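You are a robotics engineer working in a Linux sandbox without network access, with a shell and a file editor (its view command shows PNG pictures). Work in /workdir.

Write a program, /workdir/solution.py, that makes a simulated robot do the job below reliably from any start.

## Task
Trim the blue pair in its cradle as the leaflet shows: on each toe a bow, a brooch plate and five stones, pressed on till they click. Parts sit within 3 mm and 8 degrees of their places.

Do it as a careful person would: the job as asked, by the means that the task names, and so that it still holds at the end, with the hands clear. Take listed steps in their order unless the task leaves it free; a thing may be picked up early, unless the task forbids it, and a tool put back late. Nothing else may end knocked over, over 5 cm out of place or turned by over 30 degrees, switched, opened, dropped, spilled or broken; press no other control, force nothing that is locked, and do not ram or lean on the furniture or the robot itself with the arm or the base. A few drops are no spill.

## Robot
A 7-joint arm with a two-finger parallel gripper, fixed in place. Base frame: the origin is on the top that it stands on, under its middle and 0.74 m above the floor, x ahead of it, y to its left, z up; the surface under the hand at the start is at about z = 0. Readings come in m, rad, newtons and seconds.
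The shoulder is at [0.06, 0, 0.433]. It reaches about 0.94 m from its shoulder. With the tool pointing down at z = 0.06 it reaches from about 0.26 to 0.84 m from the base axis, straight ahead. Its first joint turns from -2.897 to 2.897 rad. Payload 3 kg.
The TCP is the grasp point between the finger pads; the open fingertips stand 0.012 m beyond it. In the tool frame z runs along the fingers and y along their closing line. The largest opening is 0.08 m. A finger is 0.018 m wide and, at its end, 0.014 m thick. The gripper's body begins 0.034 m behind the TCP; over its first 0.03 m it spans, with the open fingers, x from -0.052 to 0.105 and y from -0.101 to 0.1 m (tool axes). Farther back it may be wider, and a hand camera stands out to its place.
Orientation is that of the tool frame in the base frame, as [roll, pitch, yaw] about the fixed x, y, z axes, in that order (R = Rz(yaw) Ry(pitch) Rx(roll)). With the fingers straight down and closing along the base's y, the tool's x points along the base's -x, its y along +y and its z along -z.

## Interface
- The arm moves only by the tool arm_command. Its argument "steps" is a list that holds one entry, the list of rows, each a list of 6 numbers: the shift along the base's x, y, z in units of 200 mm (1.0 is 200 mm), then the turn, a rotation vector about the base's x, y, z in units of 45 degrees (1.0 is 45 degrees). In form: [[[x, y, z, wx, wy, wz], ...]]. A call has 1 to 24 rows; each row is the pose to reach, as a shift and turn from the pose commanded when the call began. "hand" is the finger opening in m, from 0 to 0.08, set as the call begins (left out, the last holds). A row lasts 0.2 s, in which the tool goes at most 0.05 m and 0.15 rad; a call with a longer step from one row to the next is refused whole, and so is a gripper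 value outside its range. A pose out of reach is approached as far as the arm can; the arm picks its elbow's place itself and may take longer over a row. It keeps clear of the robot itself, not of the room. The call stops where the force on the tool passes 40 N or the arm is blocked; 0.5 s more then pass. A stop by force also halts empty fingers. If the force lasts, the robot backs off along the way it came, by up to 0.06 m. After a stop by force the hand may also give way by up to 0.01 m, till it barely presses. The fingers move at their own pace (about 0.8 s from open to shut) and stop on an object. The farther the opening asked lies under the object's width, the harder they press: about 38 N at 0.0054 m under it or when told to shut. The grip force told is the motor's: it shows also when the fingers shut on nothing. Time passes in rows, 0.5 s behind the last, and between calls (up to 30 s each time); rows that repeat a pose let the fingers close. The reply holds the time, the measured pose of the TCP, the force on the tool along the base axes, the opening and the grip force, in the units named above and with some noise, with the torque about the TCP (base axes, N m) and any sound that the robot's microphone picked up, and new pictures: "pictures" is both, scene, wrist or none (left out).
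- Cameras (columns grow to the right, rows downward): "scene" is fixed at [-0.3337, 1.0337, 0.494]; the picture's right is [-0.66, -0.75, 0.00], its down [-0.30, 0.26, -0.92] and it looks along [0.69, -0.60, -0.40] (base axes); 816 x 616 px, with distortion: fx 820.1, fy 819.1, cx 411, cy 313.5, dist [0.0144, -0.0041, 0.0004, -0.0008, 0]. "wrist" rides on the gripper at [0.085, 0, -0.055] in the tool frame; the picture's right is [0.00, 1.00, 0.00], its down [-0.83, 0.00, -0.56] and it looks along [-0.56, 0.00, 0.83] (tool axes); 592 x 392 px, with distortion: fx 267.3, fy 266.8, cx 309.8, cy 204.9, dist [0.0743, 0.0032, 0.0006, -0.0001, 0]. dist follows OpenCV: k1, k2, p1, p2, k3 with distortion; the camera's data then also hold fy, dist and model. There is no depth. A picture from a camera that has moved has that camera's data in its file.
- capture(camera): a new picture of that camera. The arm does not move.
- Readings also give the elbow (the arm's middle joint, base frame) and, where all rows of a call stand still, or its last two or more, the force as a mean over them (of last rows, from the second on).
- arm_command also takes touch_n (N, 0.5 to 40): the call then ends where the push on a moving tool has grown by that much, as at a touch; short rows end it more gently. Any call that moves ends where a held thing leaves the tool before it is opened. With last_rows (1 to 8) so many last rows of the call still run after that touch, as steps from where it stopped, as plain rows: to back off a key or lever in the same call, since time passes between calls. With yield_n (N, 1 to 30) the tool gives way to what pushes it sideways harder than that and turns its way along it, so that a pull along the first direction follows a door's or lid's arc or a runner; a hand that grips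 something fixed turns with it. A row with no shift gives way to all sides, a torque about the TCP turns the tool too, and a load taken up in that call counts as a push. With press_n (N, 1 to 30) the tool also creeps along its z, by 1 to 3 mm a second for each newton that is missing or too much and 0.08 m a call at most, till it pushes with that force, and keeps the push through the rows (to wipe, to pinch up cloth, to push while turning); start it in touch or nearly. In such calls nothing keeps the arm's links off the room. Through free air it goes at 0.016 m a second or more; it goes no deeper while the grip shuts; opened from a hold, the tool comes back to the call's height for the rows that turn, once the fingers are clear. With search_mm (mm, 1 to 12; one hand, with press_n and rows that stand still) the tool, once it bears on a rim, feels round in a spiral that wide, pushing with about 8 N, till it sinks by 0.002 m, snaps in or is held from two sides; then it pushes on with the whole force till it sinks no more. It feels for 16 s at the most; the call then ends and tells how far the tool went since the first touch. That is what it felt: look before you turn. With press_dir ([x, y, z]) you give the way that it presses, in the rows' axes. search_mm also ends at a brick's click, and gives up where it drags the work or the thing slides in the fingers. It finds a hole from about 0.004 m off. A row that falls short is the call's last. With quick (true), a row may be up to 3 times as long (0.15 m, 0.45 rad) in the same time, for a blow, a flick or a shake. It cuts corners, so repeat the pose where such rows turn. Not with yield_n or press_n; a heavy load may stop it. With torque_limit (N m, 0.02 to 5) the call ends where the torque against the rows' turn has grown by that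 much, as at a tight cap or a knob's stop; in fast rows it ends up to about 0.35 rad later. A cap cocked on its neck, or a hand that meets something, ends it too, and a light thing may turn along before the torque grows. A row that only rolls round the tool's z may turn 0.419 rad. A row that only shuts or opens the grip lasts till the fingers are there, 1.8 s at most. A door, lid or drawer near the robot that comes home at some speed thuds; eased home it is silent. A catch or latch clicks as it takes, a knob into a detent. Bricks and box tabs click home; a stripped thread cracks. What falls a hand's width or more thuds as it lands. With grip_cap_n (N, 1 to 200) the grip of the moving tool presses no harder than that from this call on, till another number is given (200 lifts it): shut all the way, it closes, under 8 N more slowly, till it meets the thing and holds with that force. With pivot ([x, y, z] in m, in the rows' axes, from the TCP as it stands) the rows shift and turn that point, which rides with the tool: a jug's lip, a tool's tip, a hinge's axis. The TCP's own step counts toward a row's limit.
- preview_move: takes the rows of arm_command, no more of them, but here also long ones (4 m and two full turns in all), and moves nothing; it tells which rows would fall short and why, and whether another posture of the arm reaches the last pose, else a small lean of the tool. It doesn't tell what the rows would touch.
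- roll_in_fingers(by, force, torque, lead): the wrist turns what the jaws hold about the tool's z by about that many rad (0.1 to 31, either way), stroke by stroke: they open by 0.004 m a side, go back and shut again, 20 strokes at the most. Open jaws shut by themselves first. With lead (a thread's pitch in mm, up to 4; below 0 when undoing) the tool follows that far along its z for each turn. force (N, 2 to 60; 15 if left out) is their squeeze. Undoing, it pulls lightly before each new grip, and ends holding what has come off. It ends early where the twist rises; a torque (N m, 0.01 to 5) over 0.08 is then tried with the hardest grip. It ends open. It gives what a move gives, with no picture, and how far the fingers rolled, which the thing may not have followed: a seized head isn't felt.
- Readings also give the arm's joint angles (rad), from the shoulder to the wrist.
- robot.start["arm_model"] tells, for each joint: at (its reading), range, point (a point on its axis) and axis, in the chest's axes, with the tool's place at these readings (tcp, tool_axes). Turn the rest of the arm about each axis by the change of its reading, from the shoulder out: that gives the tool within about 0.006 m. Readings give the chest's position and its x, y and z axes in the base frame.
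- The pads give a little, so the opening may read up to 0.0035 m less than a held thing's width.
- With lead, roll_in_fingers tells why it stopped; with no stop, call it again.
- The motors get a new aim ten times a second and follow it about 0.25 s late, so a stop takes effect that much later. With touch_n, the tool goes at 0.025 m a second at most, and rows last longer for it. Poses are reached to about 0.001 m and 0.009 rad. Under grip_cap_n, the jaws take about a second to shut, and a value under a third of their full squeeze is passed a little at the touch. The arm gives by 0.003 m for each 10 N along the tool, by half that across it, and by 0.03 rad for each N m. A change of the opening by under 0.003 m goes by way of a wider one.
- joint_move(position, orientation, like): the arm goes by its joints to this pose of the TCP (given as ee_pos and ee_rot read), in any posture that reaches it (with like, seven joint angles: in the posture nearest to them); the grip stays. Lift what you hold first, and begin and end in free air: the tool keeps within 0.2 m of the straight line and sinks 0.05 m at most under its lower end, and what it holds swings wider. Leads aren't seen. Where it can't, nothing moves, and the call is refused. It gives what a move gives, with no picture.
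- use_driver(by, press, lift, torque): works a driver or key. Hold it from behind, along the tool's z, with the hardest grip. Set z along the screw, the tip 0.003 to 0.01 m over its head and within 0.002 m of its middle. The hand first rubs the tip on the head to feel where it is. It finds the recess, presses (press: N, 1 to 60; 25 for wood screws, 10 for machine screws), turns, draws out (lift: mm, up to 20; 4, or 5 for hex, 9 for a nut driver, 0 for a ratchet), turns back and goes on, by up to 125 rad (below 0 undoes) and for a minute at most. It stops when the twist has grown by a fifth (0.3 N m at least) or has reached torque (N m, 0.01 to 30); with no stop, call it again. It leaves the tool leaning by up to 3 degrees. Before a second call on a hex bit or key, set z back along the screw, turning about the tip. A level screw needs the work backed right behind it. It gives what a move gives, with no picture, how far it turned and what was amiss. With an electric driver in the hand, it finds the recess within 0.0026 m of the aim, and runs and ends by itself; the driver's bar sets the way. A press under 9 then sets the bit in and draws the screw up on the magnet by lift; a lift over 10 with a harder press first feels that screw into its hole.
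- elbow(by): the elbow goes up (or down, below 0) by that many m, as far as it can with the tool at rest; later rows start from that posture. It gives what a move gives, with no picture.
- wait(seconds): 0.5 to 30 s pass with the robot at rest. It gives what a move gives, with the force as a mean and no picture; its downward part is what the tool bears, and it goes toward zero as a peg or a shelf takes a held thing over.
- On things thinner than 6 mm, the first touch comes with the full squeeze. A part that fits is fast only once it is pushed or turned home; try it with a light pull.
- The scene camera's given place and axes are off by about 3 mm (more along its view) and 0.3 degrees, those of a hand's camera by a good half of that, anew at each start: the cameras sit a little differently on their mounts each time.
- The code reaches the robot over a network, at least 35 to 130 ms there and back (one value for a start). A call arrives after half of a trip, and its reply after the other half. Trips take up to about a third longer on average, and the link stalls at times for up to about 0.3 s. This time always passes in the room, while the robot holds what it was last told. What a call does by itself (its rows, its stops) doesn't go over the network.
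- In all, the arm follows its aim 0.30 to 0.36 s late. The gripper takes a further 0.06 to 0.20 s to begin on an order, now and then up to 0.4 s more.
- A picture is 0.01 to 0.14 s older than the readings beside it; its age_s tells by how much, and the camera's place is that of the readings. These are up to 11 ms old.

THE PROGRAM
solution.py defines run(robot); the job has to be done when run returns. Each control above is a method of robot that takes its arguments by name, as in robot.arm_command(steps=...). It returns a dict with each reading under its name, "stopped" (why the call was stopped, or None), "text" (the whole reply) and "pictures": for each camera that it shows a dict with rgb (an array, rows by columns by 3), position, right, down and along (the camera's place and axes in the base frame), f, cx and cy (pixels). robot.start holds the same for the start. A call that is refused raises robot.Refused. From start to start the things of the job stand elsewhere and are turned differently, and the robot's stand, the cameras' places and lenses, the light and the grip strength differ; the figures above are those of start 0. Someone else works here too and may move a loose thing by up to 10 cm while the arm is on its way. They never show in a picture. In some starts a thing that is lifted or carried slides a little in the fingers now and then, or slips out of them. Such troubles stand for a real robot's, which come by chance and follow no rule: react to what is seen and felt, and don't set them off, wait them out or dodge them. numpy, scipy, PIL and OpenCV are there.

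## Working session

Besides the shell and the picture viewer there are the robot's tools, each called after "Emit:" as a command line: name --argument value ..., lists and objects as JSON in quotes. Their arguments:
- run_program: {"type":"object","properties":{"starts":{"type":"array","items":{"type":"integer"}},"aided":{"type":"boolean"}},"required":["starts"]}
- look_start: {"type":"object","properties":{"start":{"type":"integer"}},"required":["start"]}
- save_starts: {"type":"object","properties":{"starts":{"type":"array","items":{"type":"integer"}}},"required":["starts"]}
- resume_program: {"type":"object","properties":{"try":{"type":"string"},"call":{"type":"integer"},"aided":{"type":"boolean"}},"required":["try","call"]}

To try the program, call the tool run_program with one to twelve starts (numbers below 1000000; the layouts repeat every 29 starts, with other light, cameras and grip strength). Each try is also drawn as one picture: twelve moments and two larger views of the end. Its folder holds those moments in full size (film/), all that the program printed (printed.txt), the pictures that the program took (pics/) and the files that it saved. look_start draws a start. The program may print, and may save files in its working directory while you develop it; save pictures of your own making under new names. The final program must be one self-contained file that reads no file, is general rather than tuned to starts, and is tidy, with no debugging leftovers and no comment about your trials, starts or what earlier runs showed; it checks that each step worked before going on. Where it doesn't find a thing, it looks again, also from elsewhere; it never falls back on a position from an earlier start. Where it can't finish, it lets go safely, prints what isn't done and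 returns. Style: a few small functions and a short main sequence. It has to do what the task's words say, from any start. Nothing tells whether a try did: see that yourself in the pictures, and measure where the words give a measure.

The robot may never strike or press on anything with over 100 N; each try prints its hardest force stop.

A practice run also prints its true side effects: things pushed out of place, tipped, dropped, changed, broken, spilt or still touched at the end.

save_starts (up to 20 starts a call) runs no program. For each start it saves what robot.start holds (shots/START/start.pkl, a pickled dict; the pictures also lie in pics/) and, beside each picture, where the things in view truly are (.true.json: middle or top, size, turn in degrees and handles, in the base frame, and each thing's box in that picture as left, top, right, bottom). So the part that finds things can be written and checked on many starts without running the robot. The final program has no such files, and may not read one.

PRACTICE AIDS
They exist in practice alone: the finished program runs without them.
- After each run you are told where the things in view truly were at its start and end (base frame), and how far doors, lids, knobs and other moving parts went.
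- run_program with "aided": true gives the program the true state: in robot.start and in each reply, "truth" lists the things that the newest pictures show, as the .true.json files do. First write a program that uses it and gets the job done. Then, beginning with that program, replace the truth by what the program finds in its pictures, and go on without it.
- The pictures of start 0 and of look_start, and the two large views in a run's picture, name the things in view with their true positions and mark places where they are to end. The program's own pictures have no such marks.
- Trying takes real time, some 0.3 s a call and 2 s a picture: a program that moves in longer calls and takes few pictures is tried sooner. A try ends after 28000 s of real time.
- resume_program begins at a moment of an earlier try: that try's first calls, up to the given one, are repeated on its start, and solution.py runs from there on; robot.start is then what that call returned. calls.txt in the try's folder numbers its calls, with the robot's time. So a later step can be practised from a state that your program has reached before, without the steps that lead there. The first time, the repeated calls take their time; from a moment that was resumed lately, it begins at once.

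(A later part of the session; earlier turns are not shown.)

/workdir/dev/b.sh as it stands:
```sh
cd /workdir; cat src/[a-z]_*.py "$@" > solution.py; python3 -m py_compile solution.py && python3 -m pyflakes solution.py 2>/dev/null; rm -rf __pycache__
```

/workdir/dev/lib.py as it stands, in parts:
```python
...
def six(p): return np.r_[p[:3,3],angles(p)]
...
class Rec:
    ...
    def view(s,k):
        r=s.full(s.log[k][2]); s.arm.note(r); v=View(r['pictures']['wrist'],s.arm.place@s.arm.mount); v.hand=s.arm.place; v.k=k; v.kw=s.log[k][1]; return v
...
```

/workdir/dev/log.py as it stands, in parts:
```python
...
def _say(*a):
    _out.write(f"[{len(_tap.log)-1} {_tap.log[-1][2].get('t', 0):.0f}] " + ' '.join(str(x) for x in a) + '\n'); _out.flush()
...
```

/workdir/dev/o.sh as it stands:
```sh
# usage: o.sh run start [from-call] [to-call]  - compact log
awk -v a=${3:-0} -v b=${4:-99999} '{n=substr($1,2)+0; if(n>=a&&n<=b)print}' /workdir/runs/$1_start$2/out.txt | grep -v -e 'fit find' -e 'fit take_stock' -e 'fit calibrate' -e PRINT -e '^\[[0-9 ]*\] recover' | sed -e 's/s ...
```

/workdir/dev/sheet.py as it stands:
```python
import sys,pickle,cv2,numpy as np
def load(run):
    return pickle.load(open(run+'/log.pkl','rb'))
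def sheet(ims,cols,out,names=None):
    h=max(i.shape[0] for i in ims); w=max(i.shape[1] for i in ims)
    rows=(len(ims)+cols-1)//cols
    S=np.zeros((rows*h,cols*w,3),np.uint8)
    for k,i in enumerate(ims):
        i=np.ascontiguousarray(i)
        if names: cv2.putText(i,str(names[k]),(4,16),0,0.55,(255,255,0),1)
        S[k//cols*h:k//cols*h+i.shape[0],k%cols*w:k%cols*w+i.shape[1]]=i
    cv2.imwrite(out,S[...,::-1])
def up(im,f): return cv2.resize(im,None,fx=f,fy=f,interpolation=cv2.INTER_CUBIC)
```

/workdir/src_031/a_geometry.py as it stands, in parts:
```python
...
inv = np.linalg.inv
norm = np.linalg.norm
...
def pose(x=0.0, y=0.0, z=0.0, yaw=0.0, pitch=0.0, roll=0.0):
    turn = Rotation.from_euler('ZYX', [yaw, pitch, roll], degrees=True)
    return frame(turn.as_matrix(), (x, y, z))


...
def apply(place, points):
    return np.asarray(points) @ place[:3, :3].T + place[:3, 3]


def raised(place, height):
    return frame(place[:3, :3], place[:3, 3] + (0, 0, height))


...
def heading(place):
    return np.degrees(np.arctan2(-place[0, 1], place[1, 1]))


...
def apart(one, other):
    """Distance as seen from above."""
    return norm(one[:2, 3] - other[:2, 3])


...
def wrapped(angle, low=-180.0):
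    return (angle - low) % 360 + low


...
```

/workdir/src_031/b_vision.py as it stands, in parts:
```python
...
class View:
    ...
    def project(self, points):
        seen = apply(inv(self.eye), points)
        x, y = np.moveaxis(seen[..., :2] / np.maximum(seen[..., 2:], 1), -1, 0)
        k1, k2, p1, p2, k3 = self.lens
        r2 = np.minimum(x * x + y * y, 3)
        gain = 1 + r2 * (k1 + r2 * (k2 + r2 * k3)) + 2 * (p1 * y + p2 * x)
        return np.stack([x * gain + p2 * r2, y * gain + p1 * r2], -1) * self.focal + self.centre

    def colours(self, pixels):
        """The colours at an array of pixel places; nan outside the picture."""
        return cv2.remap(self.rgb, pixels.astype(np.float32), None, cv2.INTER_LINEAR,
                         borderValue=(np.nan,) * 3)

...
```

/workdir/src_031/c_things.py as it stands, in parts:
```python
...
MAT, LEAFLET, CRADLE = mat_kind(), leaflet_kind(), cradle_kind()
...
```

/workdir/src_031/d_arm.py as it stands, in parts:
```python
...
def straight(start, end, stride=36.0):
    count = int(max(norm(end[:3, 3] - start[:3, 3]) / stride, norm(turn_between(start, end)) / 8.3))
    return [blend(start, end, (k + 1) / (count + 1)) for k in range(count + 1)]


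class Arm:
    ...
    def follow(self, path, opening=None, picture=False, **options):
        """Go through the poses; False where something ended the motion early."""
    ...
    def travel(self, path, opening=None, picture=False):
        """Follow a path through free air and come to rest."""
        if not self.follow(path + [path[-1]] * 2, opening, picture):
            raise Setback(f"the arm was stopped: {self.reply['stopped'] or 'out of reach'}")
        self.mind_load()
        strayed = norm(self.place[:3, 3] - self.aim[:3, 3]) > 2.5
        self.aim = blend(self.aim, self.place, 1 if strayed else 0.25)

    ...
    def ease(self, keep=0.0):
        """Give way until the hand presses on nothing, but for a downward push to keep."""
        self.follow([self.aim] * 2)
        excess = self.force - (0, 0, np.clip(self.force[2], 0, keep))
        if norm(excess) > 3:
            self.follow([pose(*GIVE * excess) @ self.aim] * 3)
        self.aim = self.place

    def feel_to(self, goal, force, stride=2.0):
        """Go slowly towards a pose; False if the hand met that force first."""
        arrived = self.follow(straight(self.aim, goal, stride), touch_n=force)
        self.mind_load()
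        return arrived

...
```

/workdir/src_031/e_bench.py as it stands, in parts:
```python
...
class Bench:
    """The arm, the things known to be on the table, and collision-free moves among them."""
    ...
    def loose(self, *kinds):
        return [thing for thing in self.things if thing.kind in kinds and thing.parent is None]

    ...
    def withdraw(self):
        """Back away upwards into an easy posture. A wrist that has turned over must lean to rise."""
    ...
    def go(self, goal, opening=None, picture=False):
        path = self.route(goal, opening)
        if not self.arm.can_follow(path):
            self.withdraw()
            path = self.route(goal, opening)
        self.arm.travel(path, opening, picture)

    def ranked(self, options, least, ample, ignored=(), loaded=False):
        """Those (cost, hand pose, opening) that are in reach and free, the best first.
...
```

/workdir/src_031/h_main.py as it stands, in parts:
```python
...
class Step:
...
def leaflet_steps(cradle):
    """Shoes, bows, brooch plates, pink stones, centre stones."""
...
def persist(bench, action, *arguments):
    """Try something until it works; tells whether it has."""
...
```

```bash
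cd /workdir; cat > dev/m2.py <<'E'
import sys,pickle,glob,numpy as np
def rel(c,t):
    a=np.radians(c['yaw']+90); d=1000*(np.array(t['centre'])-c['centre'])
    return np.cos(a)*d[0]+np.sin(a)*d[1], -np.sin(a)*d[0]+np.cos(a)*d[1]
for d in sys.argv[1:]:
    log=pickle.load(open('runs/'+d+'/tap.pkl','rb')); c=None; last={}
    print(d)
    for side,sg in (('left',-1),('right',1)):
      s=''; prev=None
      for k,l in enumerate(log):
        tt=l[2].get('truth')
        if not tt: continue
        for t in tt:
            if 'cradle' in t['name']: c=t
        sh=[rel(c,t) for t in tt if side+' shoe' in t['name'] and abs(t['centre'][2]-0.081)<0.0015]
        bw=[rel(c,t) for t in tt if 'bow' in t['name'] and abs(t['centre'][2]-0.075)<0.0015 and rel(c,t)[1]*sg>0]
        if sh:
            cur=(tuple(np.round(sh[0],1).tolist()),tuple(np.round(bw[0],1).tolist()) if bw else None)
            if cur[1] is None and prev: cur=(cur[0],prev[1])
            if cur!=prev: s+=f" [{k} t{l[2]['t']:.0f}] {cur[0]} {cur[1]};"
            prev=cur
      print('  ',side,s)
E
python3 dev/m2.py 029_start77 032_start297 032_start307 029_start58 032_start312; grep DONE runs/029_start77/out.txt | cut -c1-70
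```

```text
029_start77
   left  [52 t162] (-1.0, -55.0) None; [94 t236] (-1.0, -55.0) (-58.0, -55.0); [130 t301] (-1.0, -55.0) (-58.0, -54.0); [178 t390] (-1.0, -55.0) (-58.0, -55.0); [216 t478] (-1.0, -55.0) (-58.0, -54.0); [304 t658] (-1.0, -54.0) (-58.0, -54.0); [305 t659] (-1.0, -55.0) (-58.0, -54.0); [306 t661] (-1.0, -54.0) (-58.0, -54.0);
   right  [73 t198] (-2.0, 56.0) None; [111 t267] (-2.0, 56.0) (-59.0, 56.0); [322 t695] (-3.0, 56.0) (-60.0, 56.0); [323 t697] (-4.0, 56.0) (-61.0, 56.0);
032_start297
   left  [85 t216] (-1.0, -55.0) None; [107 t252] (-1.0, -55.0) (-57.0, -55.0); [213 t433] (-1.0, -55.0) (-57.0, -54.0); [325 t643] (-1.0, -54.0) (-57.0, -54.0);
   right  [60 t175] (-2.0, 55.0) None; [124 t282] (-2.0, 55.0) (-59.0, 55.0); [158 t341] (-2.0, 55.0) (-59.0, 54.0); [159 t342] (-2.0, 55.0) (-59.0, 55.0); [162 t348] (-2.0, 55.0) (-59.0, 54.0); [163 t349] (-2.0, 55.0) (-59.0, 55.0); [282 t565] (-3.0, 55.0) (-60.0, 55.0); [343 t676] (-3.0, 56.0) (-60.0, 55.0); [344 t677] (-3.0, 55.0) (-60.0, 55.0); [345 t678] (-3.0, 56.0) (-60.0, 55.0); [350 t686] (-3.0, 56.0) (-60.0, 56.0);
032_start307
   left  [75 t184] (-1.0, -56.0) None; [76 t185] (-1.0, -55.0) None; [94 t218] (0.0, -55.0) (-57.0, -56.0); [130 t281] (0.0, -56.0) (-57.0, -56.0); [138 t293] (0.0, -56.0) (-56.0, -56.0); [345 t706] (0.0, -55.0) (-56.0, -56.0);
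   right  [52 t146] (0.0, 56.0) None; [112 t248] (0.0, 57.0) None; [113 t250] (0.0, 57.0) (-57.0, 57.0); [169 t339] (-1.0, 57.0) (-58.0, 58.0); [266 t550] (-1.0, 58.0) (-58.0, 59.0); [267 t551] (-1.0, 57.0) (-58.0, 58.0); [364 t743] (-1.0, 58.0) (-58.0, 58.0);
029_start58
   left  [66 t172] (-1.0, -56.0) None; [67 t173] (-1.0, -55.0) None; [84 t206] (-1.0, -55.0) (-57.0, -56.0); [140 t336] (-1.0, -55.0) (-58.0, -56.0); [361 t814] (-1.0, -55.0) (-57.0, -56.0); [362 t815] (-1.0, -55.0) (-58.0, -56.0);
   right  [42 t128] (-1.0, 56.0) None; [99 t234] (-1.0, 56.0) (-58.0, 56.0); [178 t432] (-1.0, 56.0) (-58.0, 55.0); [182 t438] (-2.0, 56.0) (-58.0, 55.0); [266 t604] (-2.0, 56.0) (-59.0, 55.0); [377 t845] (-2.0, 57.0) (-59.0, 56.0); [378 t846] (-2.0, 57.0) (-59.0, 57.0);
032_start312
   left  [70 t176] (0.0, -56.0) None; [71 t177] (0.0, -55.0) None; [90 t207] (-1.0, -55.0) None; [92 t210] (0.0, -55.0) None; [94 t213] (1.0, -55.0) None; [95 t215] (1.0, -55.0) (-56.0, -56.0); [96 t217] (1.0, -55.0) (-55.0, -56.0); [216 t417] (0.0, -55.0) (-56.0, -56.0);
   right  [50 t142] (-1.0, 56.0) None; [112 t245] (-1.0, 57.0) None; [113 t246] (-1.0, 56.0) None; [114 t248] (-2.0, 56.0) None; [116 t250] (-2.0, 57.0) None; [120 t257] (-2.0, 57.0) (-58.0, 57.0); [414 t828] (-2.0, 57.0) (-58.0, 58.0);
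[22 66] explore DONE (67s)
[58 171] do_step DONE 1 left shoe (4s)
[79 207] do_step DONE 2 right shoe (4s)
[96 240] do_step DONE 3 bow on the left shoe (2s)
[113 270] do_step DONE 4 bow on the right shoe (2s)
[132 305] do_step DONE 5 brooch plate on the left shoe (3s)
[148 335] do_step DONE 6 brooch plate on the right shoe (3s)
[164 365] do_step DONE 7 pink stone on the left shoe (5s)
[180 394] do_step DONE 8 pink stone on the left shoe (7s)
[199 437] do_step DONE 9 pink stone on the left shoe (10s)
[218 482] do_step DONE 10 pink stone on the left shoe (10s)
[233 511] do_step DONE 11 pink stone on the right shoe (5s)
[249 545] do_step DONE 12 pink stone on the right shoe (6s)
[263 579] do_step DONE 13 pink stone on the right shoe (6s)
[279 612] do_step DONE 14 pink stone on the right shoe (8s)
[308 664] do_step DONE 15 centre stone on the left shoe (9s)
[325 701] do_step DONE 16 centre stone on the right shoe (8s)
```

```bash
cd /workdir; ls dev v | tr '\n' ' '; ls *.md *.txt 2>/dev/null; grep -ln "leaflet\|LEAFLET" dev/*.py | tr '\n' ' '; cat runs/029_start77/calls.txt | sed -n '55,62p' | cut -c1-200; W=200 sh dev/o.sh 029 77 308 326
```

```text
dev: b.sh base.py cam.py e1.py e10.py e2.py e27.py e28.py e29.py e3.py e4.py e5.py e6.py e7.py e8.py e9.py ed.py exp_flip.py fit0.py inject.py inject2.py inject3.py j.py lib.py log.py m004.npy m1.py m2.py m3.py m4.py m5.py m6.py o.sh only_shoes.py s1.py s2.py s3.py s4.py sheet.py t1.py t10.py t11.py t2.py t3.py t4.py t5.py t6.py t7.py t8.py t9.py u1.py u2.py u3.py u4.py u5.py u6.py u7.py u8.py w1.py w2.py w3.py w4.py w5.py w6.py x1.py x2.py x3.py x4.py x5.py y1.py y2.py y3.py z1.py z10.py z11.py z12.py z13.py z14.py z15.py z16.py z17.py z18.py z2.py z3.py z4.py z5.py z6.py z7.py z8.py z9.py  v: a.png b.png g0.png g1.png g2.png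 g3.png g4.png NOTES.md
dev/e8.py dev/exp_flip.py dev/only_shoes.py dev/t11.py dev/t4.py dev/t8.py dev/t9.py dev/x1.py dev/x2.py dev/x3.py dev/z10.py dev/z18.py dev/z3.py dev/z6.py dev/z7.py dev/z8.py 55 167.4 s preview_move
56 169.1 s arm_command
57 169.6 s preview_move
58 171.1 s arm_command
59 171.9 s preview_move
60 174.1 s arm_command
61 174.5 s preview_move
62 177.5 s arm_command
[308 664]    fit verify_trimming [0.0,-1.1,0.0,0.0,0.0,0.0] q1.00
[308 664] verify_trimming [0.0,-0.0,3.0,180.0,0.0,0.0] 
[308 664] do_step DONE 15 centre stone on the left shoe (9s)
[310 668]    fit <genexpr> [-0.8,1.2,0.0,9.4,0.0,0.0] q0.82
[310 668]    fit <genexpr> [-0.7,1.3,0.0,1.4,0.0,0.0] q0.82
[310 668]    fit <genexpr> [-0.5,1.3,0.0,-6.5,0.0,0.0] q0.83
[312 672] sightings [('centr',[209.3,707.1,18.5],0,2.0)] 
[312 672] locate ('centre stone',[209.3,707.1,9.0,0.0,0.0,0.0]) 
[318 686]    fit see_load [0.2,0.3,0.6,-0.0,0.0,0.0] q0.89
[319 688] pick ([-0.2,0.3,23.9,120.0,0.4,0.0],'w',16.4,'polar',[78.0,722.0,58.0,42.0,0.0,-0.0],'grip',23.0) (4s)
[321 693]    fit see_load [0.2,0.1,-0.3,0.0,0.0,-0.0] q0.97
[322 695]     . touch [] z 109.0 F [0.6,0.5,-0.9] w 0.0164
[323 697]     .  ['heard: snap'] z 104.8 F [-1.4,-1.2,5.5] w 0.0164
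[324 699] seat ([315.1,326.1,81.0,91.7,0.0,0.0],'hand',[315.0,326.5,104.8,76.4,0.4,-0.0],'twist',1) 
[325 701]    fit verify_trimming [-0.5,-0.1,0.0,0.0,0.0,0.0] q1.00
[325 701] verify_trimming [0.0,0.0,3.0,-135.0,0.0,0.0] 
[325 701] do_step DONE 16 centre stone on the right shoe (8s)
```

```bash
cd /workdir; cat dev/only_shoes.py; cat dev/exp_flip.py | head -40
```

```text
_ls = leaflet_steps
def leaflet_steps(c): return _ls(c)[:2]
def make_room(*a): pass
_sd = set_down
def set_down(bench):
    r = bench.arm.robot
    def t(tag):
        T = r.capture(camera='scene')['truth']; T = T['things'] if isinstance(T, dict) else T
        _say('TRUTH', tag, [(x['name'][5:9], np.round(1000*np.array(x['centre'])).tolist(), x['yaw'], x['tilt'], x['foot_top_z']) for x in T if 'blue' in x['name']], _six(bench.arm.place))
    t('held'); go = bench.go
    def g(*a, **k): go(*a, **k); t('carried')
    bench.go = g
    try: _sd(bench)
    finally: del bench.go
    t('down')


def _run(robot):
    r = robot.capture(camera='wrist'); robot.start = dict(robot.start, pictures=r['pictures'])
    b = Bench(robot)
    b.things += [Thing(MAT, pose(346, 24)), Thing(LEAFLET, pose(549, 214)), Thing(CRADLE, pose(395, 0, 9, -81))]
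    _say('start', _six(b.arm.place), b.arm.reply['joint angles'])
    b.withdraw()
    for l in _tap.log[2:]: _say(l[0], l[2].get('ee_pos'), l[2].get('ee_rot'), l[2].get('joint angles'), l[2]['text'][:0])
```

```bash
cd /workdir
cat > dev/exp_play.py <<'E'


_rec = []
def _truth(arm):
    T = arm.reply.get('truth') or []
    return [t for t in T if 'blue' in t['name'] or 'cradle' in t['name']]
def _shoot(bench):
    L = bench.loose(LEAFLET)[0].place; arm = bench.arm
    for y, s in ((-152, 70), (-148, 73), (-156, 68), (-50, 70), (-47, 72), (50, 70), (50, 190), (53, 192), (152, 190)):
        for d in (122, 135, 150, 180):
            c = np.array([0.5 * s, y, 0.866 * s]) + d * np.array([-0.866, 0, 0.5])
            hand = L @ pose(*c, 0, -26) @ pose(*-arm.mount[:3, 3])
            if list(bench.ranked([(0, hand, 80)], 7, 15)): break
        else: continue
        try:
            pre = L @ pose(-25, 0, 15) @ inv(L) @ hand
            if apart(arm.aim, hand) > 130: bench.go(pre, 80)
            arm.travel(straight(arm.aim, hand), 80, True)
            _tap.log[-1][1]['tag'] = 'leaf'; _rec.append(('leaf', len(_tap.log) - 1, y, s, d, L, arm.place @ arm.mount)); _say('leaf', y, s, d)
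        except Setback as e: _say('fail', e)
    arm.travel(straight(arm.aim, L @ pose(-60, 0, 60) @ inv(L) @ arm.aim)); bench.withdraw()
_lodge = lodge
def lodge(arm, kind, hand):
    _lodge(arm, kind, hand)
    arm.ease(); base = raised(arm.place, 1.2); arm.aim = arm.place; arm.travel([base], picture=True)
    shoe = arm.load.place; f0 = arm.force
    def about(x, yaw): return pose(x) @ pose(yaw=yaw) @ pose(-x)
    ways = {'x': lambda d: pose(d), 'toe': lambda d: about(157.5, -np.degrees(d / 157.5)), 'heel': lambda d: about(-30, np.degrees(d / 187.5))}
    for name, way in ways.items():
        for sign in (1, -1):
            for k in range(0, 16):
                goal = shoe @ way(sign * 0.6 * k) @ inv(shoe) @ base
                arm.follow([goal] * 4, picture=True)
                _rec.append(('probe', kind.name, name, sign, k, arm.place, arm.force, arm.reply['wrist_torque'], _truth(arm), len(_tap.log) - 1, arm.load.place))
                if norm(arm.force[:2]) > 4: break
            arm.follow([base] * 3)
    arm.feel_to(raised(base, -4), 2)
_ls = leaflet_steps
def _run(robot):
    bench, cradle = Bench(robot), Step('cradle', CRADLE)
    steps = leaflet_steps(cradle)[:2]
    try:
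        persist(bench, explore); cradle.part = bench.loose(CRADLE)[0]
        _rec.append(('cradle', cradle.part.place, bench.arm.mount))
        _shoot(bench)
        for _ in steps: persist(bench, do_step, steps)
    finally: _pk.dump(_rec, open('rec.pkl', 'wb'))
E
sh dev/b.sh dev/log.py dev/exp_play.py
```

```text
(no output)
```

Emit:
run_program --starts '[297,299,311]' --aided true

```text
start 297: the program ran to its end; ended at 403 s after 211 calls; force stops 0; side effects: none; picture: runs/033_start297/film.png
truly, at the start (base frame, m): shoe cradle middle [0.375, 0.22, 0.027], turned -90.0 degrees; blue left shoe middle [0.369, -0.115, 0.063], turned 90.0 degrees; blue right shoe middle [0.368, 0.0, 0.063], turned 90.0 degrees; white bow middle [0.23, 0.58, 0.024], turned -90.0 degrees; gold brooch plate middle [0.373, 0.58, 0.025], turned -90.0 degrees; white bow middle [0.298, 0.58, 0.024], turned -90.0 degrees; gold brooch plate middle [0.447, 0.58, 0.025], turned -90.0 degrees; pink stone middle [0.244, 0.436, 0.015], turned 21.0 degrees; pink stone middle [0.186, 0.432, 0.015], turned -121.0 degrees; pink stone middle [0.468, 0.474, 0.015], turned 28.0 degrees; pink stone middle [0.43, 0.396, 0.015], turned 67.0 degrees; green centre stone middle [0.473, 0.408, 0.018], turned -95.0 degrees; pink stone middle [0.494, 0.366, 0.015], turned -116.0 degrees; pink stone middle [0.186, 0.27, 0.015], turned -10.0 degrees; pink stone middle [0.298, 0.366, 0.015], turned -128.0 degrees; pink stone middle [0.22, 0.658, 0.015], turned 112.0 degrees
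truly, at the end (base frame, m): shoe cradle middle [0.375, 0.219, 0.027], turned -90.0 degrees; blue left shoe middle [0.374, 0.165, 0.081], turned 90.0 degrees; blue right shoe middle [0.374, 0.274, 0.081], turned 90.0 degrees; white bow middle [0.23, 0.58, 0.024], turned -90.0 degrees; gold brooch plate middle [0.373, 0.58, 0.025], turned -90.0 degrees; white bow middle [0.298, 0.58, 0.024], turned -90.0 degrees; gold brooch plate middle [0.447, 0.58, 0.025], turned -90.0 degrees; pink stone middle [0.244, 0.436, 0.015], turned 21.0 degrees; pink stone middle [0.186, 0.432, 0.015], turned -121.0 degrees; pink stone middle [0.468, 0.474, 0.015], turned 28.0 degrees; pink stone middle [0.43, 0.396, 0.015], turned 67.0 degrees; green centre stone middle [0.473, 0.408, 0.018], turned -95.0 degrees; pink stone middle [0.494, 0.366, 0.015], turned -116.0 degrees; pink stone middle [0.186, 0.27, 0.015], turned -10.0 degrees; pink stone middle [0.298, 0.366, 0.015], turned -128.0 degrees; pink stone middle [0.22, 0.658, 0.015], turned 112.0 degrees
cpu 86 calls 212

start 299: the program ran to its end; ended at 386 s after 207 calls; force stops 0; side effects: none; picture: runs/033_start299/film.png
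truly, at the start (base frame, m): shoe cradle middle [0.375, 0.27, 0.027], turned -90.0 degrees; blue left shoe middle [0.332, -0.043, 0.063], turned 90.0 degrees; blue right shoe middle [0.368, 0.05, 0.063], turned 90.0 degrees; white bow middle [0.23, 0.63, 0.024], turned -90.0 degrees; gold brooch plate middle [0.373, 0.63, 0.025], turned -90.0 degrees; white bow middle [0.298, 0.63, 0.024], turned -90.0 degrees; gold brooch plate middle [0.447, 0.63, 0.025], turned -90.0 degrees; pink stone middle [0.308, 0.699, 0.015], turned 97.0 degrees; pink stone middle [0.278, 0.723, 0.015], turned -15.0 degrees; pink stone middle [0.225, 0.489, 0.015], turned 113.0 degrees; pink stone middle [0.358, 0.709, 0.015], turned -80.0 degrees; green centre stone middle [0.499, 0.439, 0.018], turned -166.0 degrees; pink stone middle [0.436, 0.495, 0.015], turned -70.0 degrees; pink stone middle [0.163, 0.678, 0.015], turned -5.0 degrees; pink stone middle [0.507, 0.5, 0.015], turned -33.0 degrees; pink stone middle [0.262, 0.443, 0.015], turned 55.0 degrees
truly, at the end (base frame, m): shoe cradle middle [0.374, 0.271, 0.027], turned -90.0 degrees; blue left shoe middle [0.374, 0.215, 0.081], turned 89.0 degrees; blue right shoe middle [0.373, 0.326, 0.081], turned 91.0 degrees; white bow middle [0.23, 0.63, 0.024], turned -90.0 degrees; gold brooch plate middle [0.373, 0.63, 0.025], turned -90.0 degrees; white bow middle [0.298, 0.63, 0.024], turned -90.0 degrees; gold brooch plate middle [0.447, 0.63, 0.025], turned -90.0 degrees; pink stone middle [0.308, 0.699, 0.015], turned 97.0 degrees; pink stone middle [0.278, 0.723, 0.015], turned -15.0 degrees; pink stone middle [0.225, 0.489, 0.015], turned 113.0 degrees; pink stone middle [0.358, 0.709, 0.015], turned -80.0 degrees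; green centre stone middle [0.499, 0.439, 0.018], turned -166.0 degrees; pink stone middle [0.436, 0.495, 0.015], turned -70.0 degrees; pink stone middle [0.163, 0.678, 0.015], turned -5.0 degrees; pink stone middle [0.507, 0.5, 0.015], turned -33.0 degrees; pink stone middle [0.262, 0.443, 0.015], turned 55.0 degrees
cpu 85 calls 208

start 311: the program ran to its end; ended at 389 s after 216 calls; force stops 0; side effects: none; picture: runs/033_start311/film.png
truly, at the start (base frame, m): shoe cradle middle [0.375, 0.32, 0.027], turned -90.0 degrees; blue left shoe middle [0.368, -0.015, 0.063], turned 90.0 degrees; blue right shoe middle [0.368, 0.1, 0.063], turned 90.0 degrees; white bow middle [0.23, 0.68, 0.024], turned -90.0 degrees; gold brooch plate middle [0.373, 0.68, 0.025], turned -90.0 degrees; white bow middle [0.298, 0.68, 0.024], turned -90.0 degrees; gold brooch plate middle [0.447, 0.68, 0.025], turned -90.0 degrees; pink stone middle [0.316, 0.601, 0.015], turned -8.0 degrees; pink stone middle [0.271, 0.618, 0.015], turned 127.0 degrees; pink stone middle [0.418, 0.624, 0.015], turned -65.0 degrees; pink stone middle [0.147, 0.466, 0.006], turned 38.0 degrees; green centre stone middle [0.352, 0.548, 0.018], turned 9.0 degrees; pink stone middle [0.207, 0.454, 0.015], turned -5.0 degrees; pink stone middle [0.505, 0.557, 0.015], turned -84.0 degrees; pink stone middle [0.458, 0.569, 0.015], turned -176.0 degrees; pink stone middle [0.516, 0.456, 0.015], turned 68.0 degrees
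truly, at the end (base frame, m): shoe cradle middle [0.374, 0.32, 0.027], turned -90.0 degrees; blue left shoe middle [0.373, 0.265, 0.081], turned 90.0 degrees; blue right shoe middle [0.374, 0.375, 0.081], turned 91.0 degrees; white bow middle [0.23, 0.68, 0.024], turned -90.0 degrees; gold brooch plate middle [0.373, 0.68, 0.025], turned -90.0 degrees; white bow middle [0.298, 0.68, 0.024], turned -90.0 degrees; gold brooch plate middle [0.447, 0.68, 0.025], turned -90.0 degrees; pink stone middle [0.316, 0.601, 0.015], turned -8.0 degrees; pink stone middle [0.271, 0.618, 0.015], turned 127.0 degrees; pink stone middle [0.418, 0.624, 0.015], turned -65.0 degrees; pink stone middle [0.147, 0.466, 0.006], turned 38.0 degrees; green centre stone middle [0.352, 0.548, 0.018], turned 9.0 degrees; pink stone middle [0.207, 0.454, 0.015], turned -5.0 degrees; pink stone middle [0.505, 0.557, 0.015], turned -84.0 degrees; pink stone middle [0.458, 0.569, 0.015], turned -176.0 degrees; pink stone middle [0.516, 0.456, 0.015], turned 68.0 degrees
cpu 85 calls 217
```

```bash
cd /workdir; cat > dev/n1.py <<'E'
from lib import *
ims=[]
for s in (297,299,311):
    R=pickle.load(open(f'/workdir/runs/033_start{s}/rec.pkl','rb')); print(s,six(R[0][1]),[r[1:5] for r in R if r[0]=='leaf'])
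    cr=pose(375,{297:220,299:270,311:320}[s],9)
    last=None; line=''
    for r in R:
        if r[0]!='probe': continue
        key=r[1:4]
        if key!=last: print(line); line=f'{r[1][:5]} {r[2]} {r[3]}: '; last=key
        P=inv(cr)@r[10]; sh=[t for t in r[8] if r[1] in t['name']]
        post,heel=apply(P,(0,0,0)),apply(P,(157.5,0,0))
        v={'x':post[0],'toe':post[1],'heel':heel[1]}[r[2]]; f=r[6][0 if r[2]=='x' else 1]
        line+=f'{v:.1f}/{f:.0f} '
    print(line)
E
cd dev; python3 n1.py
```

```text
297 [374.8 220.2   8.9   0.1   0.    0. ] [(28, -152, 70, 135), (29, -148, 73, 135), (30, -156, 68, 135), (31, -50, 70, 135), (32, -47, 72, 135), (33, 50, 70, 135), (34, 50, 190, 135), (35, 53, 192, 135), (36, 152, 190, 135)]

right x 1: -57.7/0 -57.7/0 -57.2/0 -56.3/0 -55.6/-1 -55.7/-2 -55.6/-5 
right x -1: -57.8/0 -57.8/-1 -59.3/-0 -59.1/0 -59.1/2 -59.2/2 -60.3/3 -60.8/3 -61.0/1 -61.3/5 
right toe 1: 55.5/-0 56.3/-0 56.3/0 57.9/0 58.1/1 58.6/-1 58.7/-2 58.7/-3 58.8/-2 58.8/-5 
right toe -1: 56.4/0 55.5/2 55.5/2 55.6/3 55.7/4 
right heel 1: 55.1/2 56.0/0 57.5/-1 57.5/0 57.5/-0 58.3/-1 58.4/-3 58.2/-4 58.2/-3 58.3/-4 
right heel -1: 56.0/-0 56.0/0 55.5/1 55.5/1 53.5/1 53.5/0 53.5/-1 53.5/2 53.5/3 53.4/3 53.2/5 
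left  x 1: -57.4/-0 -57.4/0 -57.0/1 -56.1/1 -56.1/-3 -56.0/-2 -56.0/-4 -55.4/-8 
left  x -1: -57.3/-0 -57.8/2 -57.8/2 -58.7/2 -58.8/3 -59.4/3 -59.7/5 
left  toe 1: -55.4/-2 -55.0/-2 -55.2/-2 -55.1/-2 -55.1/-3 -54.6/-4 
left  toe -1: -54.6/-0 -55.4/-1 -56.2/-0 -56.2/0 -57.5/0 -57.5/0 -57.9/1 -57.9/1 -57.9/2 -59.1/2 -58.9/4 -59.0/4 -59.0/4 
left  heel 1: -53.8/-2 -54.1/-2 -53.2/-2 -53.4/-2 -52.9/-2 -52.9/-4 
left  heel -1: -54.3/-0 -55.1/-1 -55.9/-2 -56.0/-2 -57.2/-0 -57.1/-0 -57.1/-1 -57.6/2 -57.6/3 -57.5/3 -57.5/4 -57.9/3 -57.9/4 -59.3/5 
299 [374.7 270.    9.    0.2   0.    0. ] [(25, -152, 70, 135), (26, -148, 73, 122), (27, -156, 68, 135), (28, -50, 70, 135), (29, -47, 72, 122), (30, 50, 70, 135), (31, 50, 190, 135), (32, 53, 192, 122), (33, 152, 190, 135)]

left  x 1: -57.8/-0 -56.8/-0 -55.3/0 -55.3/-0 -55.6/-1 -55.3/-2 -55.3/-4 
left  x -1: -57.3/-0 -58.2/-0 -58.2/0 -59.2/0 -59.3/1 -60.2/1 -60.3/3 -60.4/3 -60.5/5 
left  toe 1: -55.6/1 -55.6/0 -55.2/-0 -55.3/-3 -55.3/-2 -55.3/-4 
left  toe -1: -55.8/0 -55.8/-1 -57.5/1 -57.5/-0 -58.2/0 -58.4/3 -58.6/2 -58.7/4 
left  heel 1: -55.3/-1 -55.3/-1 -54.0/-1 -54.0/-1 -53.4/-0 -53.2/-2 -53.1/-3 -53.1/-3 -53.1/-2 -52.6/-4 
left  heel -1: -55.2/0 -55.2/-0 -56.2/-0 -56.9/1 -56.9/0 -57.2/3 -57.2/4 
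right x 1: -58.0/0 -57.0/0 -57.0/0 -56.0/0 -56.0/-0 -55.8/-3 -55.9/-2 -55.8/-6 
right x -1: -57.8/0 -57.8/0 -58.7/0 -59.6/1 -60.8/-1 -60.7/-1 -60.8/3 -60.8/3 -60.8/3 -61.1/4 
right toe 1: 56.5/1 57.1/-0 57.2/-1 58.4/0 58.9/-0 59.1/-2 59.1/-2 59.9/-2 59.8/-3 59.9/-5 
right toe -1: 57.5/0 57.5/0 56.5/1 56.4/1 56.2/3 56.2/4 
right heel 1: 57.6/-0 57.6/-1 58.2/-1 58.2/-2 58.2/-3 58.2/-3 58.3/-5 
right heel -1: 57.9/1 57.9/-1 56.5/-0 56.5/0 56.5/-0 54.9/0 54.9/0 54.2/2 54.2/3 54.2/4 54.1/5 
311 [374.7 319.9   8.9   0.1   0.    0. ] [(25, -152, 70, 135), (26, -148, 73, 135), (27, -156, 68, 135), (28, -50, 70, 135), (29, -47, 72, 135), (30, 50, 70, 135), (31, 50, 190, 135), (32, 53, 192, 122)]

right x 1: -57.5/1 -57.5/-0 -57.5/-0 -56.0/-0 -55.9/-2 -55.9/-4 -55.9/-3 -55.8/-6 
right x -1: -56.4/1 -57.6/2 -57.7/2 -59.2/2 -59.3/3 -59.5/2 -60.8/2 -61.0/5 
right toe 1: 55.5/-0 55.5/-0 56.1/-0 56.1/-0 57.1/-1 57.1/-0 58.4/-2 58.4/-1 58.5/-4 58.5/-3 58.9/-5 
right toe -1: 56.1/-0 55.4/2 55.5/2 55.4/3 55.5/5 
right heel 1: 54.7/2 55.1/1 55.4/2 55.4/2 57.6/0 57.6/0 58.5/0 58.5/-1 58.7/-3 58.8/-3 58.6/-5 
right heel -1: 55.3/0 55.0/-0 55.1/1 54.1/0 54.1/1 53.9/3 53.9/3 53.9/3 53.7/5 
left  x 1: -58.3/1 -58.3/-0 -57.1/0 -57.0/-0 -56.1/0 -55.3/-2 -55.3/-5 
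left  x -1: -58.2/-0 -58.2/-0 -59.2/0 -59.2/0 -60.6/-0 -60.5/2 -60.6/3 -60.5/4 -61.0/4 
left  toe 1: -57.8/-0 -57.8/-0 -57.0/1 -56.0/0 -56.0/-2 -56.0/-2 -55.9/-4 -55.9/-5 
left  toe -1: -56.6/0 -57.9/0 -58.2/-1 -58.2/-0 -59.0/2 -58.9/0 -59.0/2 -59.0/2 -59.1/4 -59.1/4 
left  heel 1: -57.2/0 -57.2/-0 -56.6/-0 -55.6/-0 -54.7/1 -54.7/-0 -54.4/-0 -54.1/-1 -54.1/0 -54.1/-3 -54.0/-3 -53.9/-5 
left  heel -1: -57.2/-1 -58.0/-1 -58.7/-0 -58.5/1 -58.6/1 -58.8/4 
```

```bash
cd /workdir/dev; cat > n2.py <<'E'
from lib import *
np.set_printoptions(precision=2)
for s in (297,299,311):
    R=pickle.load(open(f'/workdir/runs/033_start{s}/rec.pkl','rb'))
    cr=pose(375,{297:220,299:270,311:320}[s],9)
    for name in ('left','right'):
        Q=[r for r in R if r[0]=='probe' and name in r[1]]; D=[];Y=[];C=[]
        for r in Q:
            sh=[t for t in r[8] if r[1] in t['name']]; c=[t for t in r[8] if 'cradle' in t['name']]
            if c: C.append(1000*np.array(c[0]['centre'])[:2]-cr[:2,3])
            if sh and norm(r[6][:2])<2.5: D.append(apply(inv(r[10]),1000*np.array(sh[0]['centre']))); Y.append(wrapped(sh[0]['yaw']-90-heading(r[10])))
        D=np.array(D); off=D.mean(0)
        def lim(way,sign,pt,ax):
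            q=[r for r in Q if r[2]==way and r[3]==sign and abs(r[6][ax])>1.8 and r[6][ax]*sign<0]
            return np.mean([apply(inv(cr)@r[10],pt)[ax] for r in q[-4:]])
        x=[lim('x',k,off,0) for k in(-1,1)]; toe=[lim('toe',k,(-30,off[1],0),1) for k in(-1,1)]; heel=[lim('heel',k,(157.5,off[1],0),1) for k in(-1,1)]
        mid=np.mean(toe)+(np.mean(heel)-np.mean(toe))*(off[0]+30)/187.5
        print(s,name,'centre in my frame',off,D.std(0),'yaw',round(np.mean(Y),2),'| centre x',np.array(x),round(np.mean(x),2),'toe',np.array(toe),'heel',np.array(heel),'centre y',round(mid,2),'cradle',np.mean(C,0))
ims=[]
r=Rec('033_start299')
for k in (26,29,32): ims.append(np.clip(r.view(k).rgb[::-1,::-1]*1.3,0,255).astype(np.uint8))
cv2.imwrite('/workdir/v/a.png',cv2.resize(np.hstack([i[20:392,140:440] for i in ims]),None,fx=2,fy=2,interpolation=cv2.INTER_CUBIC)[...,::-1])
E
python3 n2.py
```

```text
297 left centre in my frame [56.42  0.38 54.17] [0.33 0.25 0.29] yaw -0.39 | centre x [-2.91  0.74] -1.09 toe [-59.45 -54.57] heel [-57.77 -52.74] centre y -56.2 cradle [ 0.   -0.02]
297 right centre in my frame [56.84 -0.11 54.51] [0.33 0.34 0.29] yaw 0.14 | centre x [-3.74  1.4 ] -1.17 toe [55.44 59.24] heel [53.27 58.18] centre y 56.59 cradle [0. 0.]
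299 left centre in my frame [56.29  0.35 53.94] [0.31 0.26 0.28] yaw -0.45 | centre x [-3.95  1.35] -1.3 toe [-58.77 -54.86] heel [-56.85 -52.62] centre y -55.86 cradle [0.   0.17]
299 right centre in my frame [56.52 -0.5  54.54] [0.24 0.34 0.31] yaw 0.69 | centre x [-4.35  0.87] -1.74 toe [55.45 59.43] heel [53.69 57.75] centre y 56.65 cradle [-0.67  1.  ]
311 left centre in my frame [57.13  0.22 54.72] [0.29 0.3  0.28] yaw -0.46 | centre x [-3.76  1.72] -1.02 toe [-59.25 -55.33] heel [-58.58 -53.77] centre y -56.77 cradle [-0.71  0.  ]
311 right centre in my frame [57.03  0.32 54.49] [0.4  0.33 0.28] yaw 0.09 | centre x [-3.43  1.25] -1.09 toe [55.74 59.62] heel [54.19 59.01] centre y 57.18 cradle [0. 0.]
```

View /workdir/v/a.png

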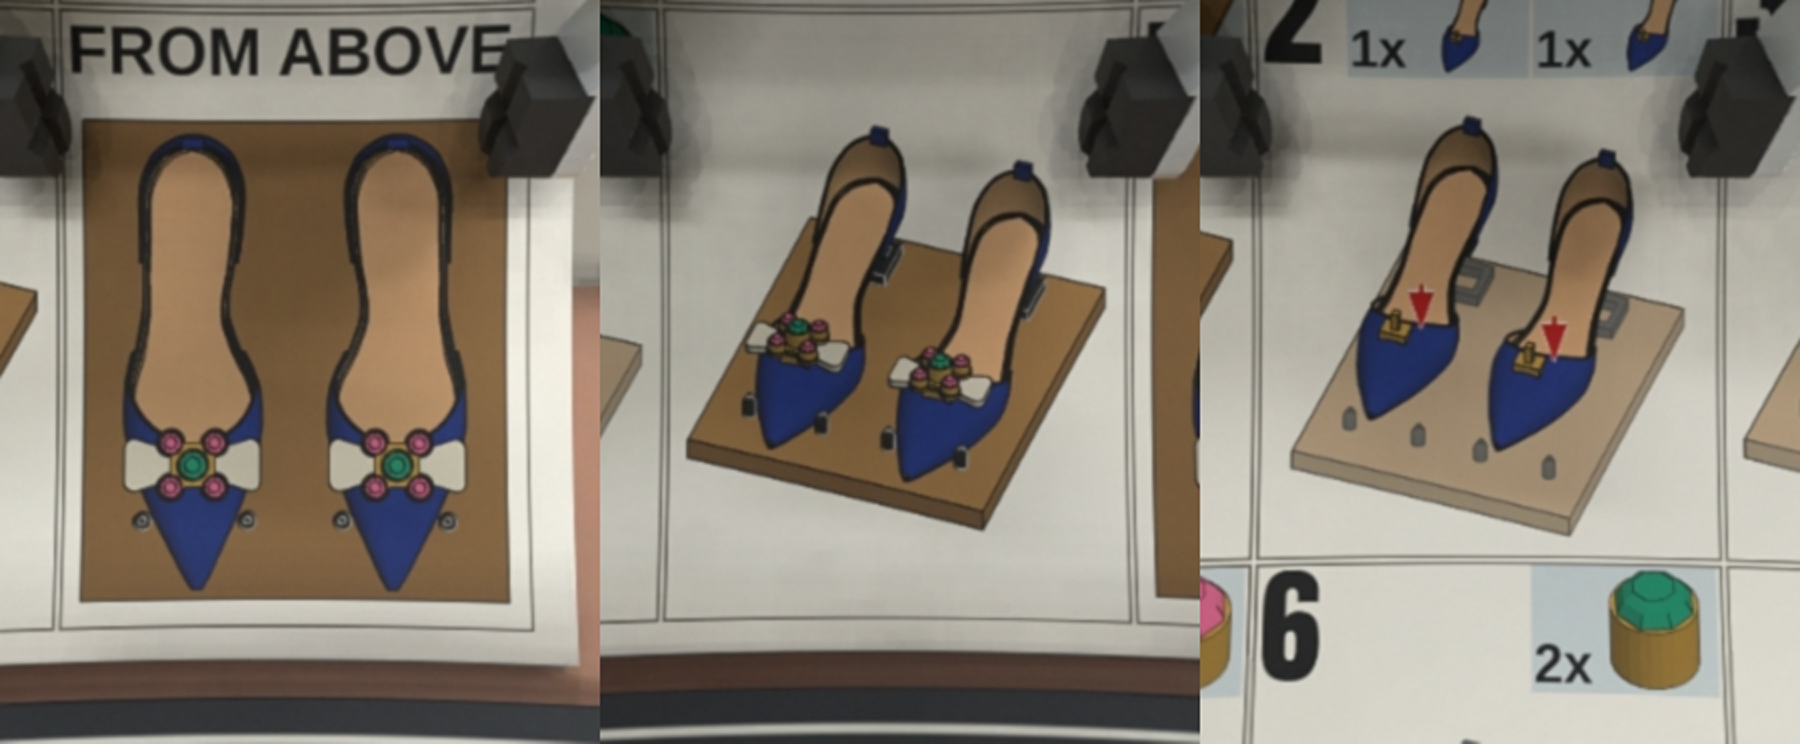

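```bash
cd /workdir/dev; cat > n3.py <<'E'
from lib import *
np.set_printoptions(precision=2)
acc=[]
for s in (297,299,311):
    R=pickle.load(open(f'/workdir/runs/033_start{s}/rec.pkl','rb')); r=Rec(f'033_start{s}')
    for q in [x for x in R if x[0]=='leaf'][:3]:
        v=r.view(q[1]); v.eye=q[6]; L=q[5]
        g=0.15; ys=np.arange(-90,-215,-g); ss=np.arange(135,5,-g)
        P=np.stack(np.broadcast_arrays(0.5*ss[:,None],ys[None,:],0.866*ss[:,None]),-1)
        im=np.nan_to_num(v.colours(v.project(apply(L,P))))
        br=((im[...,0]>1.35*im[...,2])&(im[...,0]>im[...,1]*1.15)&(im[...,1]>im[...,2]*1.15)).astype(np.uint8)
        br=cv2.morphologyEx(br,cv2.MORPH_OPEN,np.ones((5,5)))
        n,lab,st,_=cv2.connectedComponentsWithStats(br); k=1+st[1:,4].argmax(); x,y,w,h=st[k,:4]
        gray=im.mean(-1)
        def line(vert,c,a,b):
            pts=[]
            for t in range(a,b,4):
                p=(gray[t,c-16:c+17] if vert else gray[c-16:c+17,t]); j=p[2:-2].argmin()+2
                d=0.5*(p[j-2]-p[j+2])/(p[j-2]-2*p[j]+p[j+2]+1e-9)*2
                pts.append((t,c-16+j+np.clip(d,-2,2)))
            pts=np.array(pts); co=np.polyfit(*pts.T,1)
            for _ in range(4):
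                e=np.abs(np.polyval(co,pts[:,0])-pts[:,1]); co=np.polyfit(*pts[e<=np.percentile(e,70)].T,1)
            return np.array([1,-co[0],-co[1]]) if vert else np.array([-co[0],1,-co[1]])
        l,rr=line(1,x,y+h//5,y+h-10),line(1,x+w,y+h//5,y+h-10); t,b=line(0,y,x+w//6,x+w*5//6),line(0,y+h,x+10,x+w-10)
        C=np.float32([(lambda p:p[:2]/p[2])(np.cross(a,c)) for a,c in((l,t),(rr,t),(rr,b),(l,b))])
        k=4; D=np.float32([(10,10),(240,10),(240,270),(10,270)])*k
        acc.append(cv2.warpPerspective(im,cv2.getPerspectiveTransform(C,D),(250*k,280*k))); print(s,w,h,round(h/w,3))
m=np.median([a/a[600:700,480:520].mean()*90 for a in acc],0)
def blobs(score,thr,least):
    n,lab,st,c=cv2.connectedComponentsWithStats((score>thr).astype(np.uint8))
    return [(round(140-c[i][1]/4,2),round(c[i][0]/4-125,2),int(st[i,4])) for i in range(1,n) if st[i,4]>least]
print('green',blobs(m[...,1]-m[...,0],25,300)); P=blobs(m[...,0]+m[...,2]-2*m[...,1],75,150); print('pink',P)
for sg in(-1,1): print(np.mean([p[:2] for p in P if p[1]*sg>0],0))
print('pegs',blobs(-(m[...,0]-m[...,2])*(np.arange(1120)[:,None]>0)*1.0,-22,400)[:12])
cv2.imwrite('/workdir/v/a.png',np.clip(m[...,::-1]*1.4,0,255).astype(np.uint8)[500:])
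E
python3 n3.py
```

```text
297 626 707 1.129
297 626 708 1.131
297 647 708 1.094
299 629 712 1.132
299 632 715 1.131
299 661 713 1.079
311 629 712 1.132
311 632 710 1.123
311 666 710 1.066
green [(np.float64(-59.04), np.float64(-56.36), 2453), (np.float64(-59.04), np.float64(57.3), 2610)]
pink [(np.float64(-46.96), np.float64(45.33), 553), (np.float64(-47.11), np.float64(69.53), 613), (np.float64(-47.21), np.float64(-68.65), 357), (np.float64(-46.38), np.float64(-44.24), 222), (np.float64(-71.36), np.float64(69.79), 608), (np.float64(-71.09), np.float64(-68.61), 414), (np.float64(-71.47), np.float64(45.44), 595), (np.float64(-71.75), np.float64(-44.05), 414)]
[-59.11 -56.39]
[-59.23  57.52]
pegs [(np.float64(114.36), np.float64(-23.66), 18787), (np.float64(133.04), np.float64(7.09), 2296), (np.float64(48.88), np.float64(-67.98), 25272), (np.float64(53.96), np.float64(47.48), 24944), (np.float64(29.59), np.float64(-122.06), 6397), (np.float64(-22.67), np.float64(87.21), 9115), (np.float64(-22.35), np.float64(-27.56), 9504), (np.float64(-59.01), np.float64(-56.52), 3513), (np.float64(-59.01), np.float64(57.13), 3444), (np.float64(-91.76), np.float64(-54.47), 32956), (np.float64(-92.03), np.float64(55.57), 32562), (np.float64(-133.84), np.float64(-103.57), 4789)]
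```

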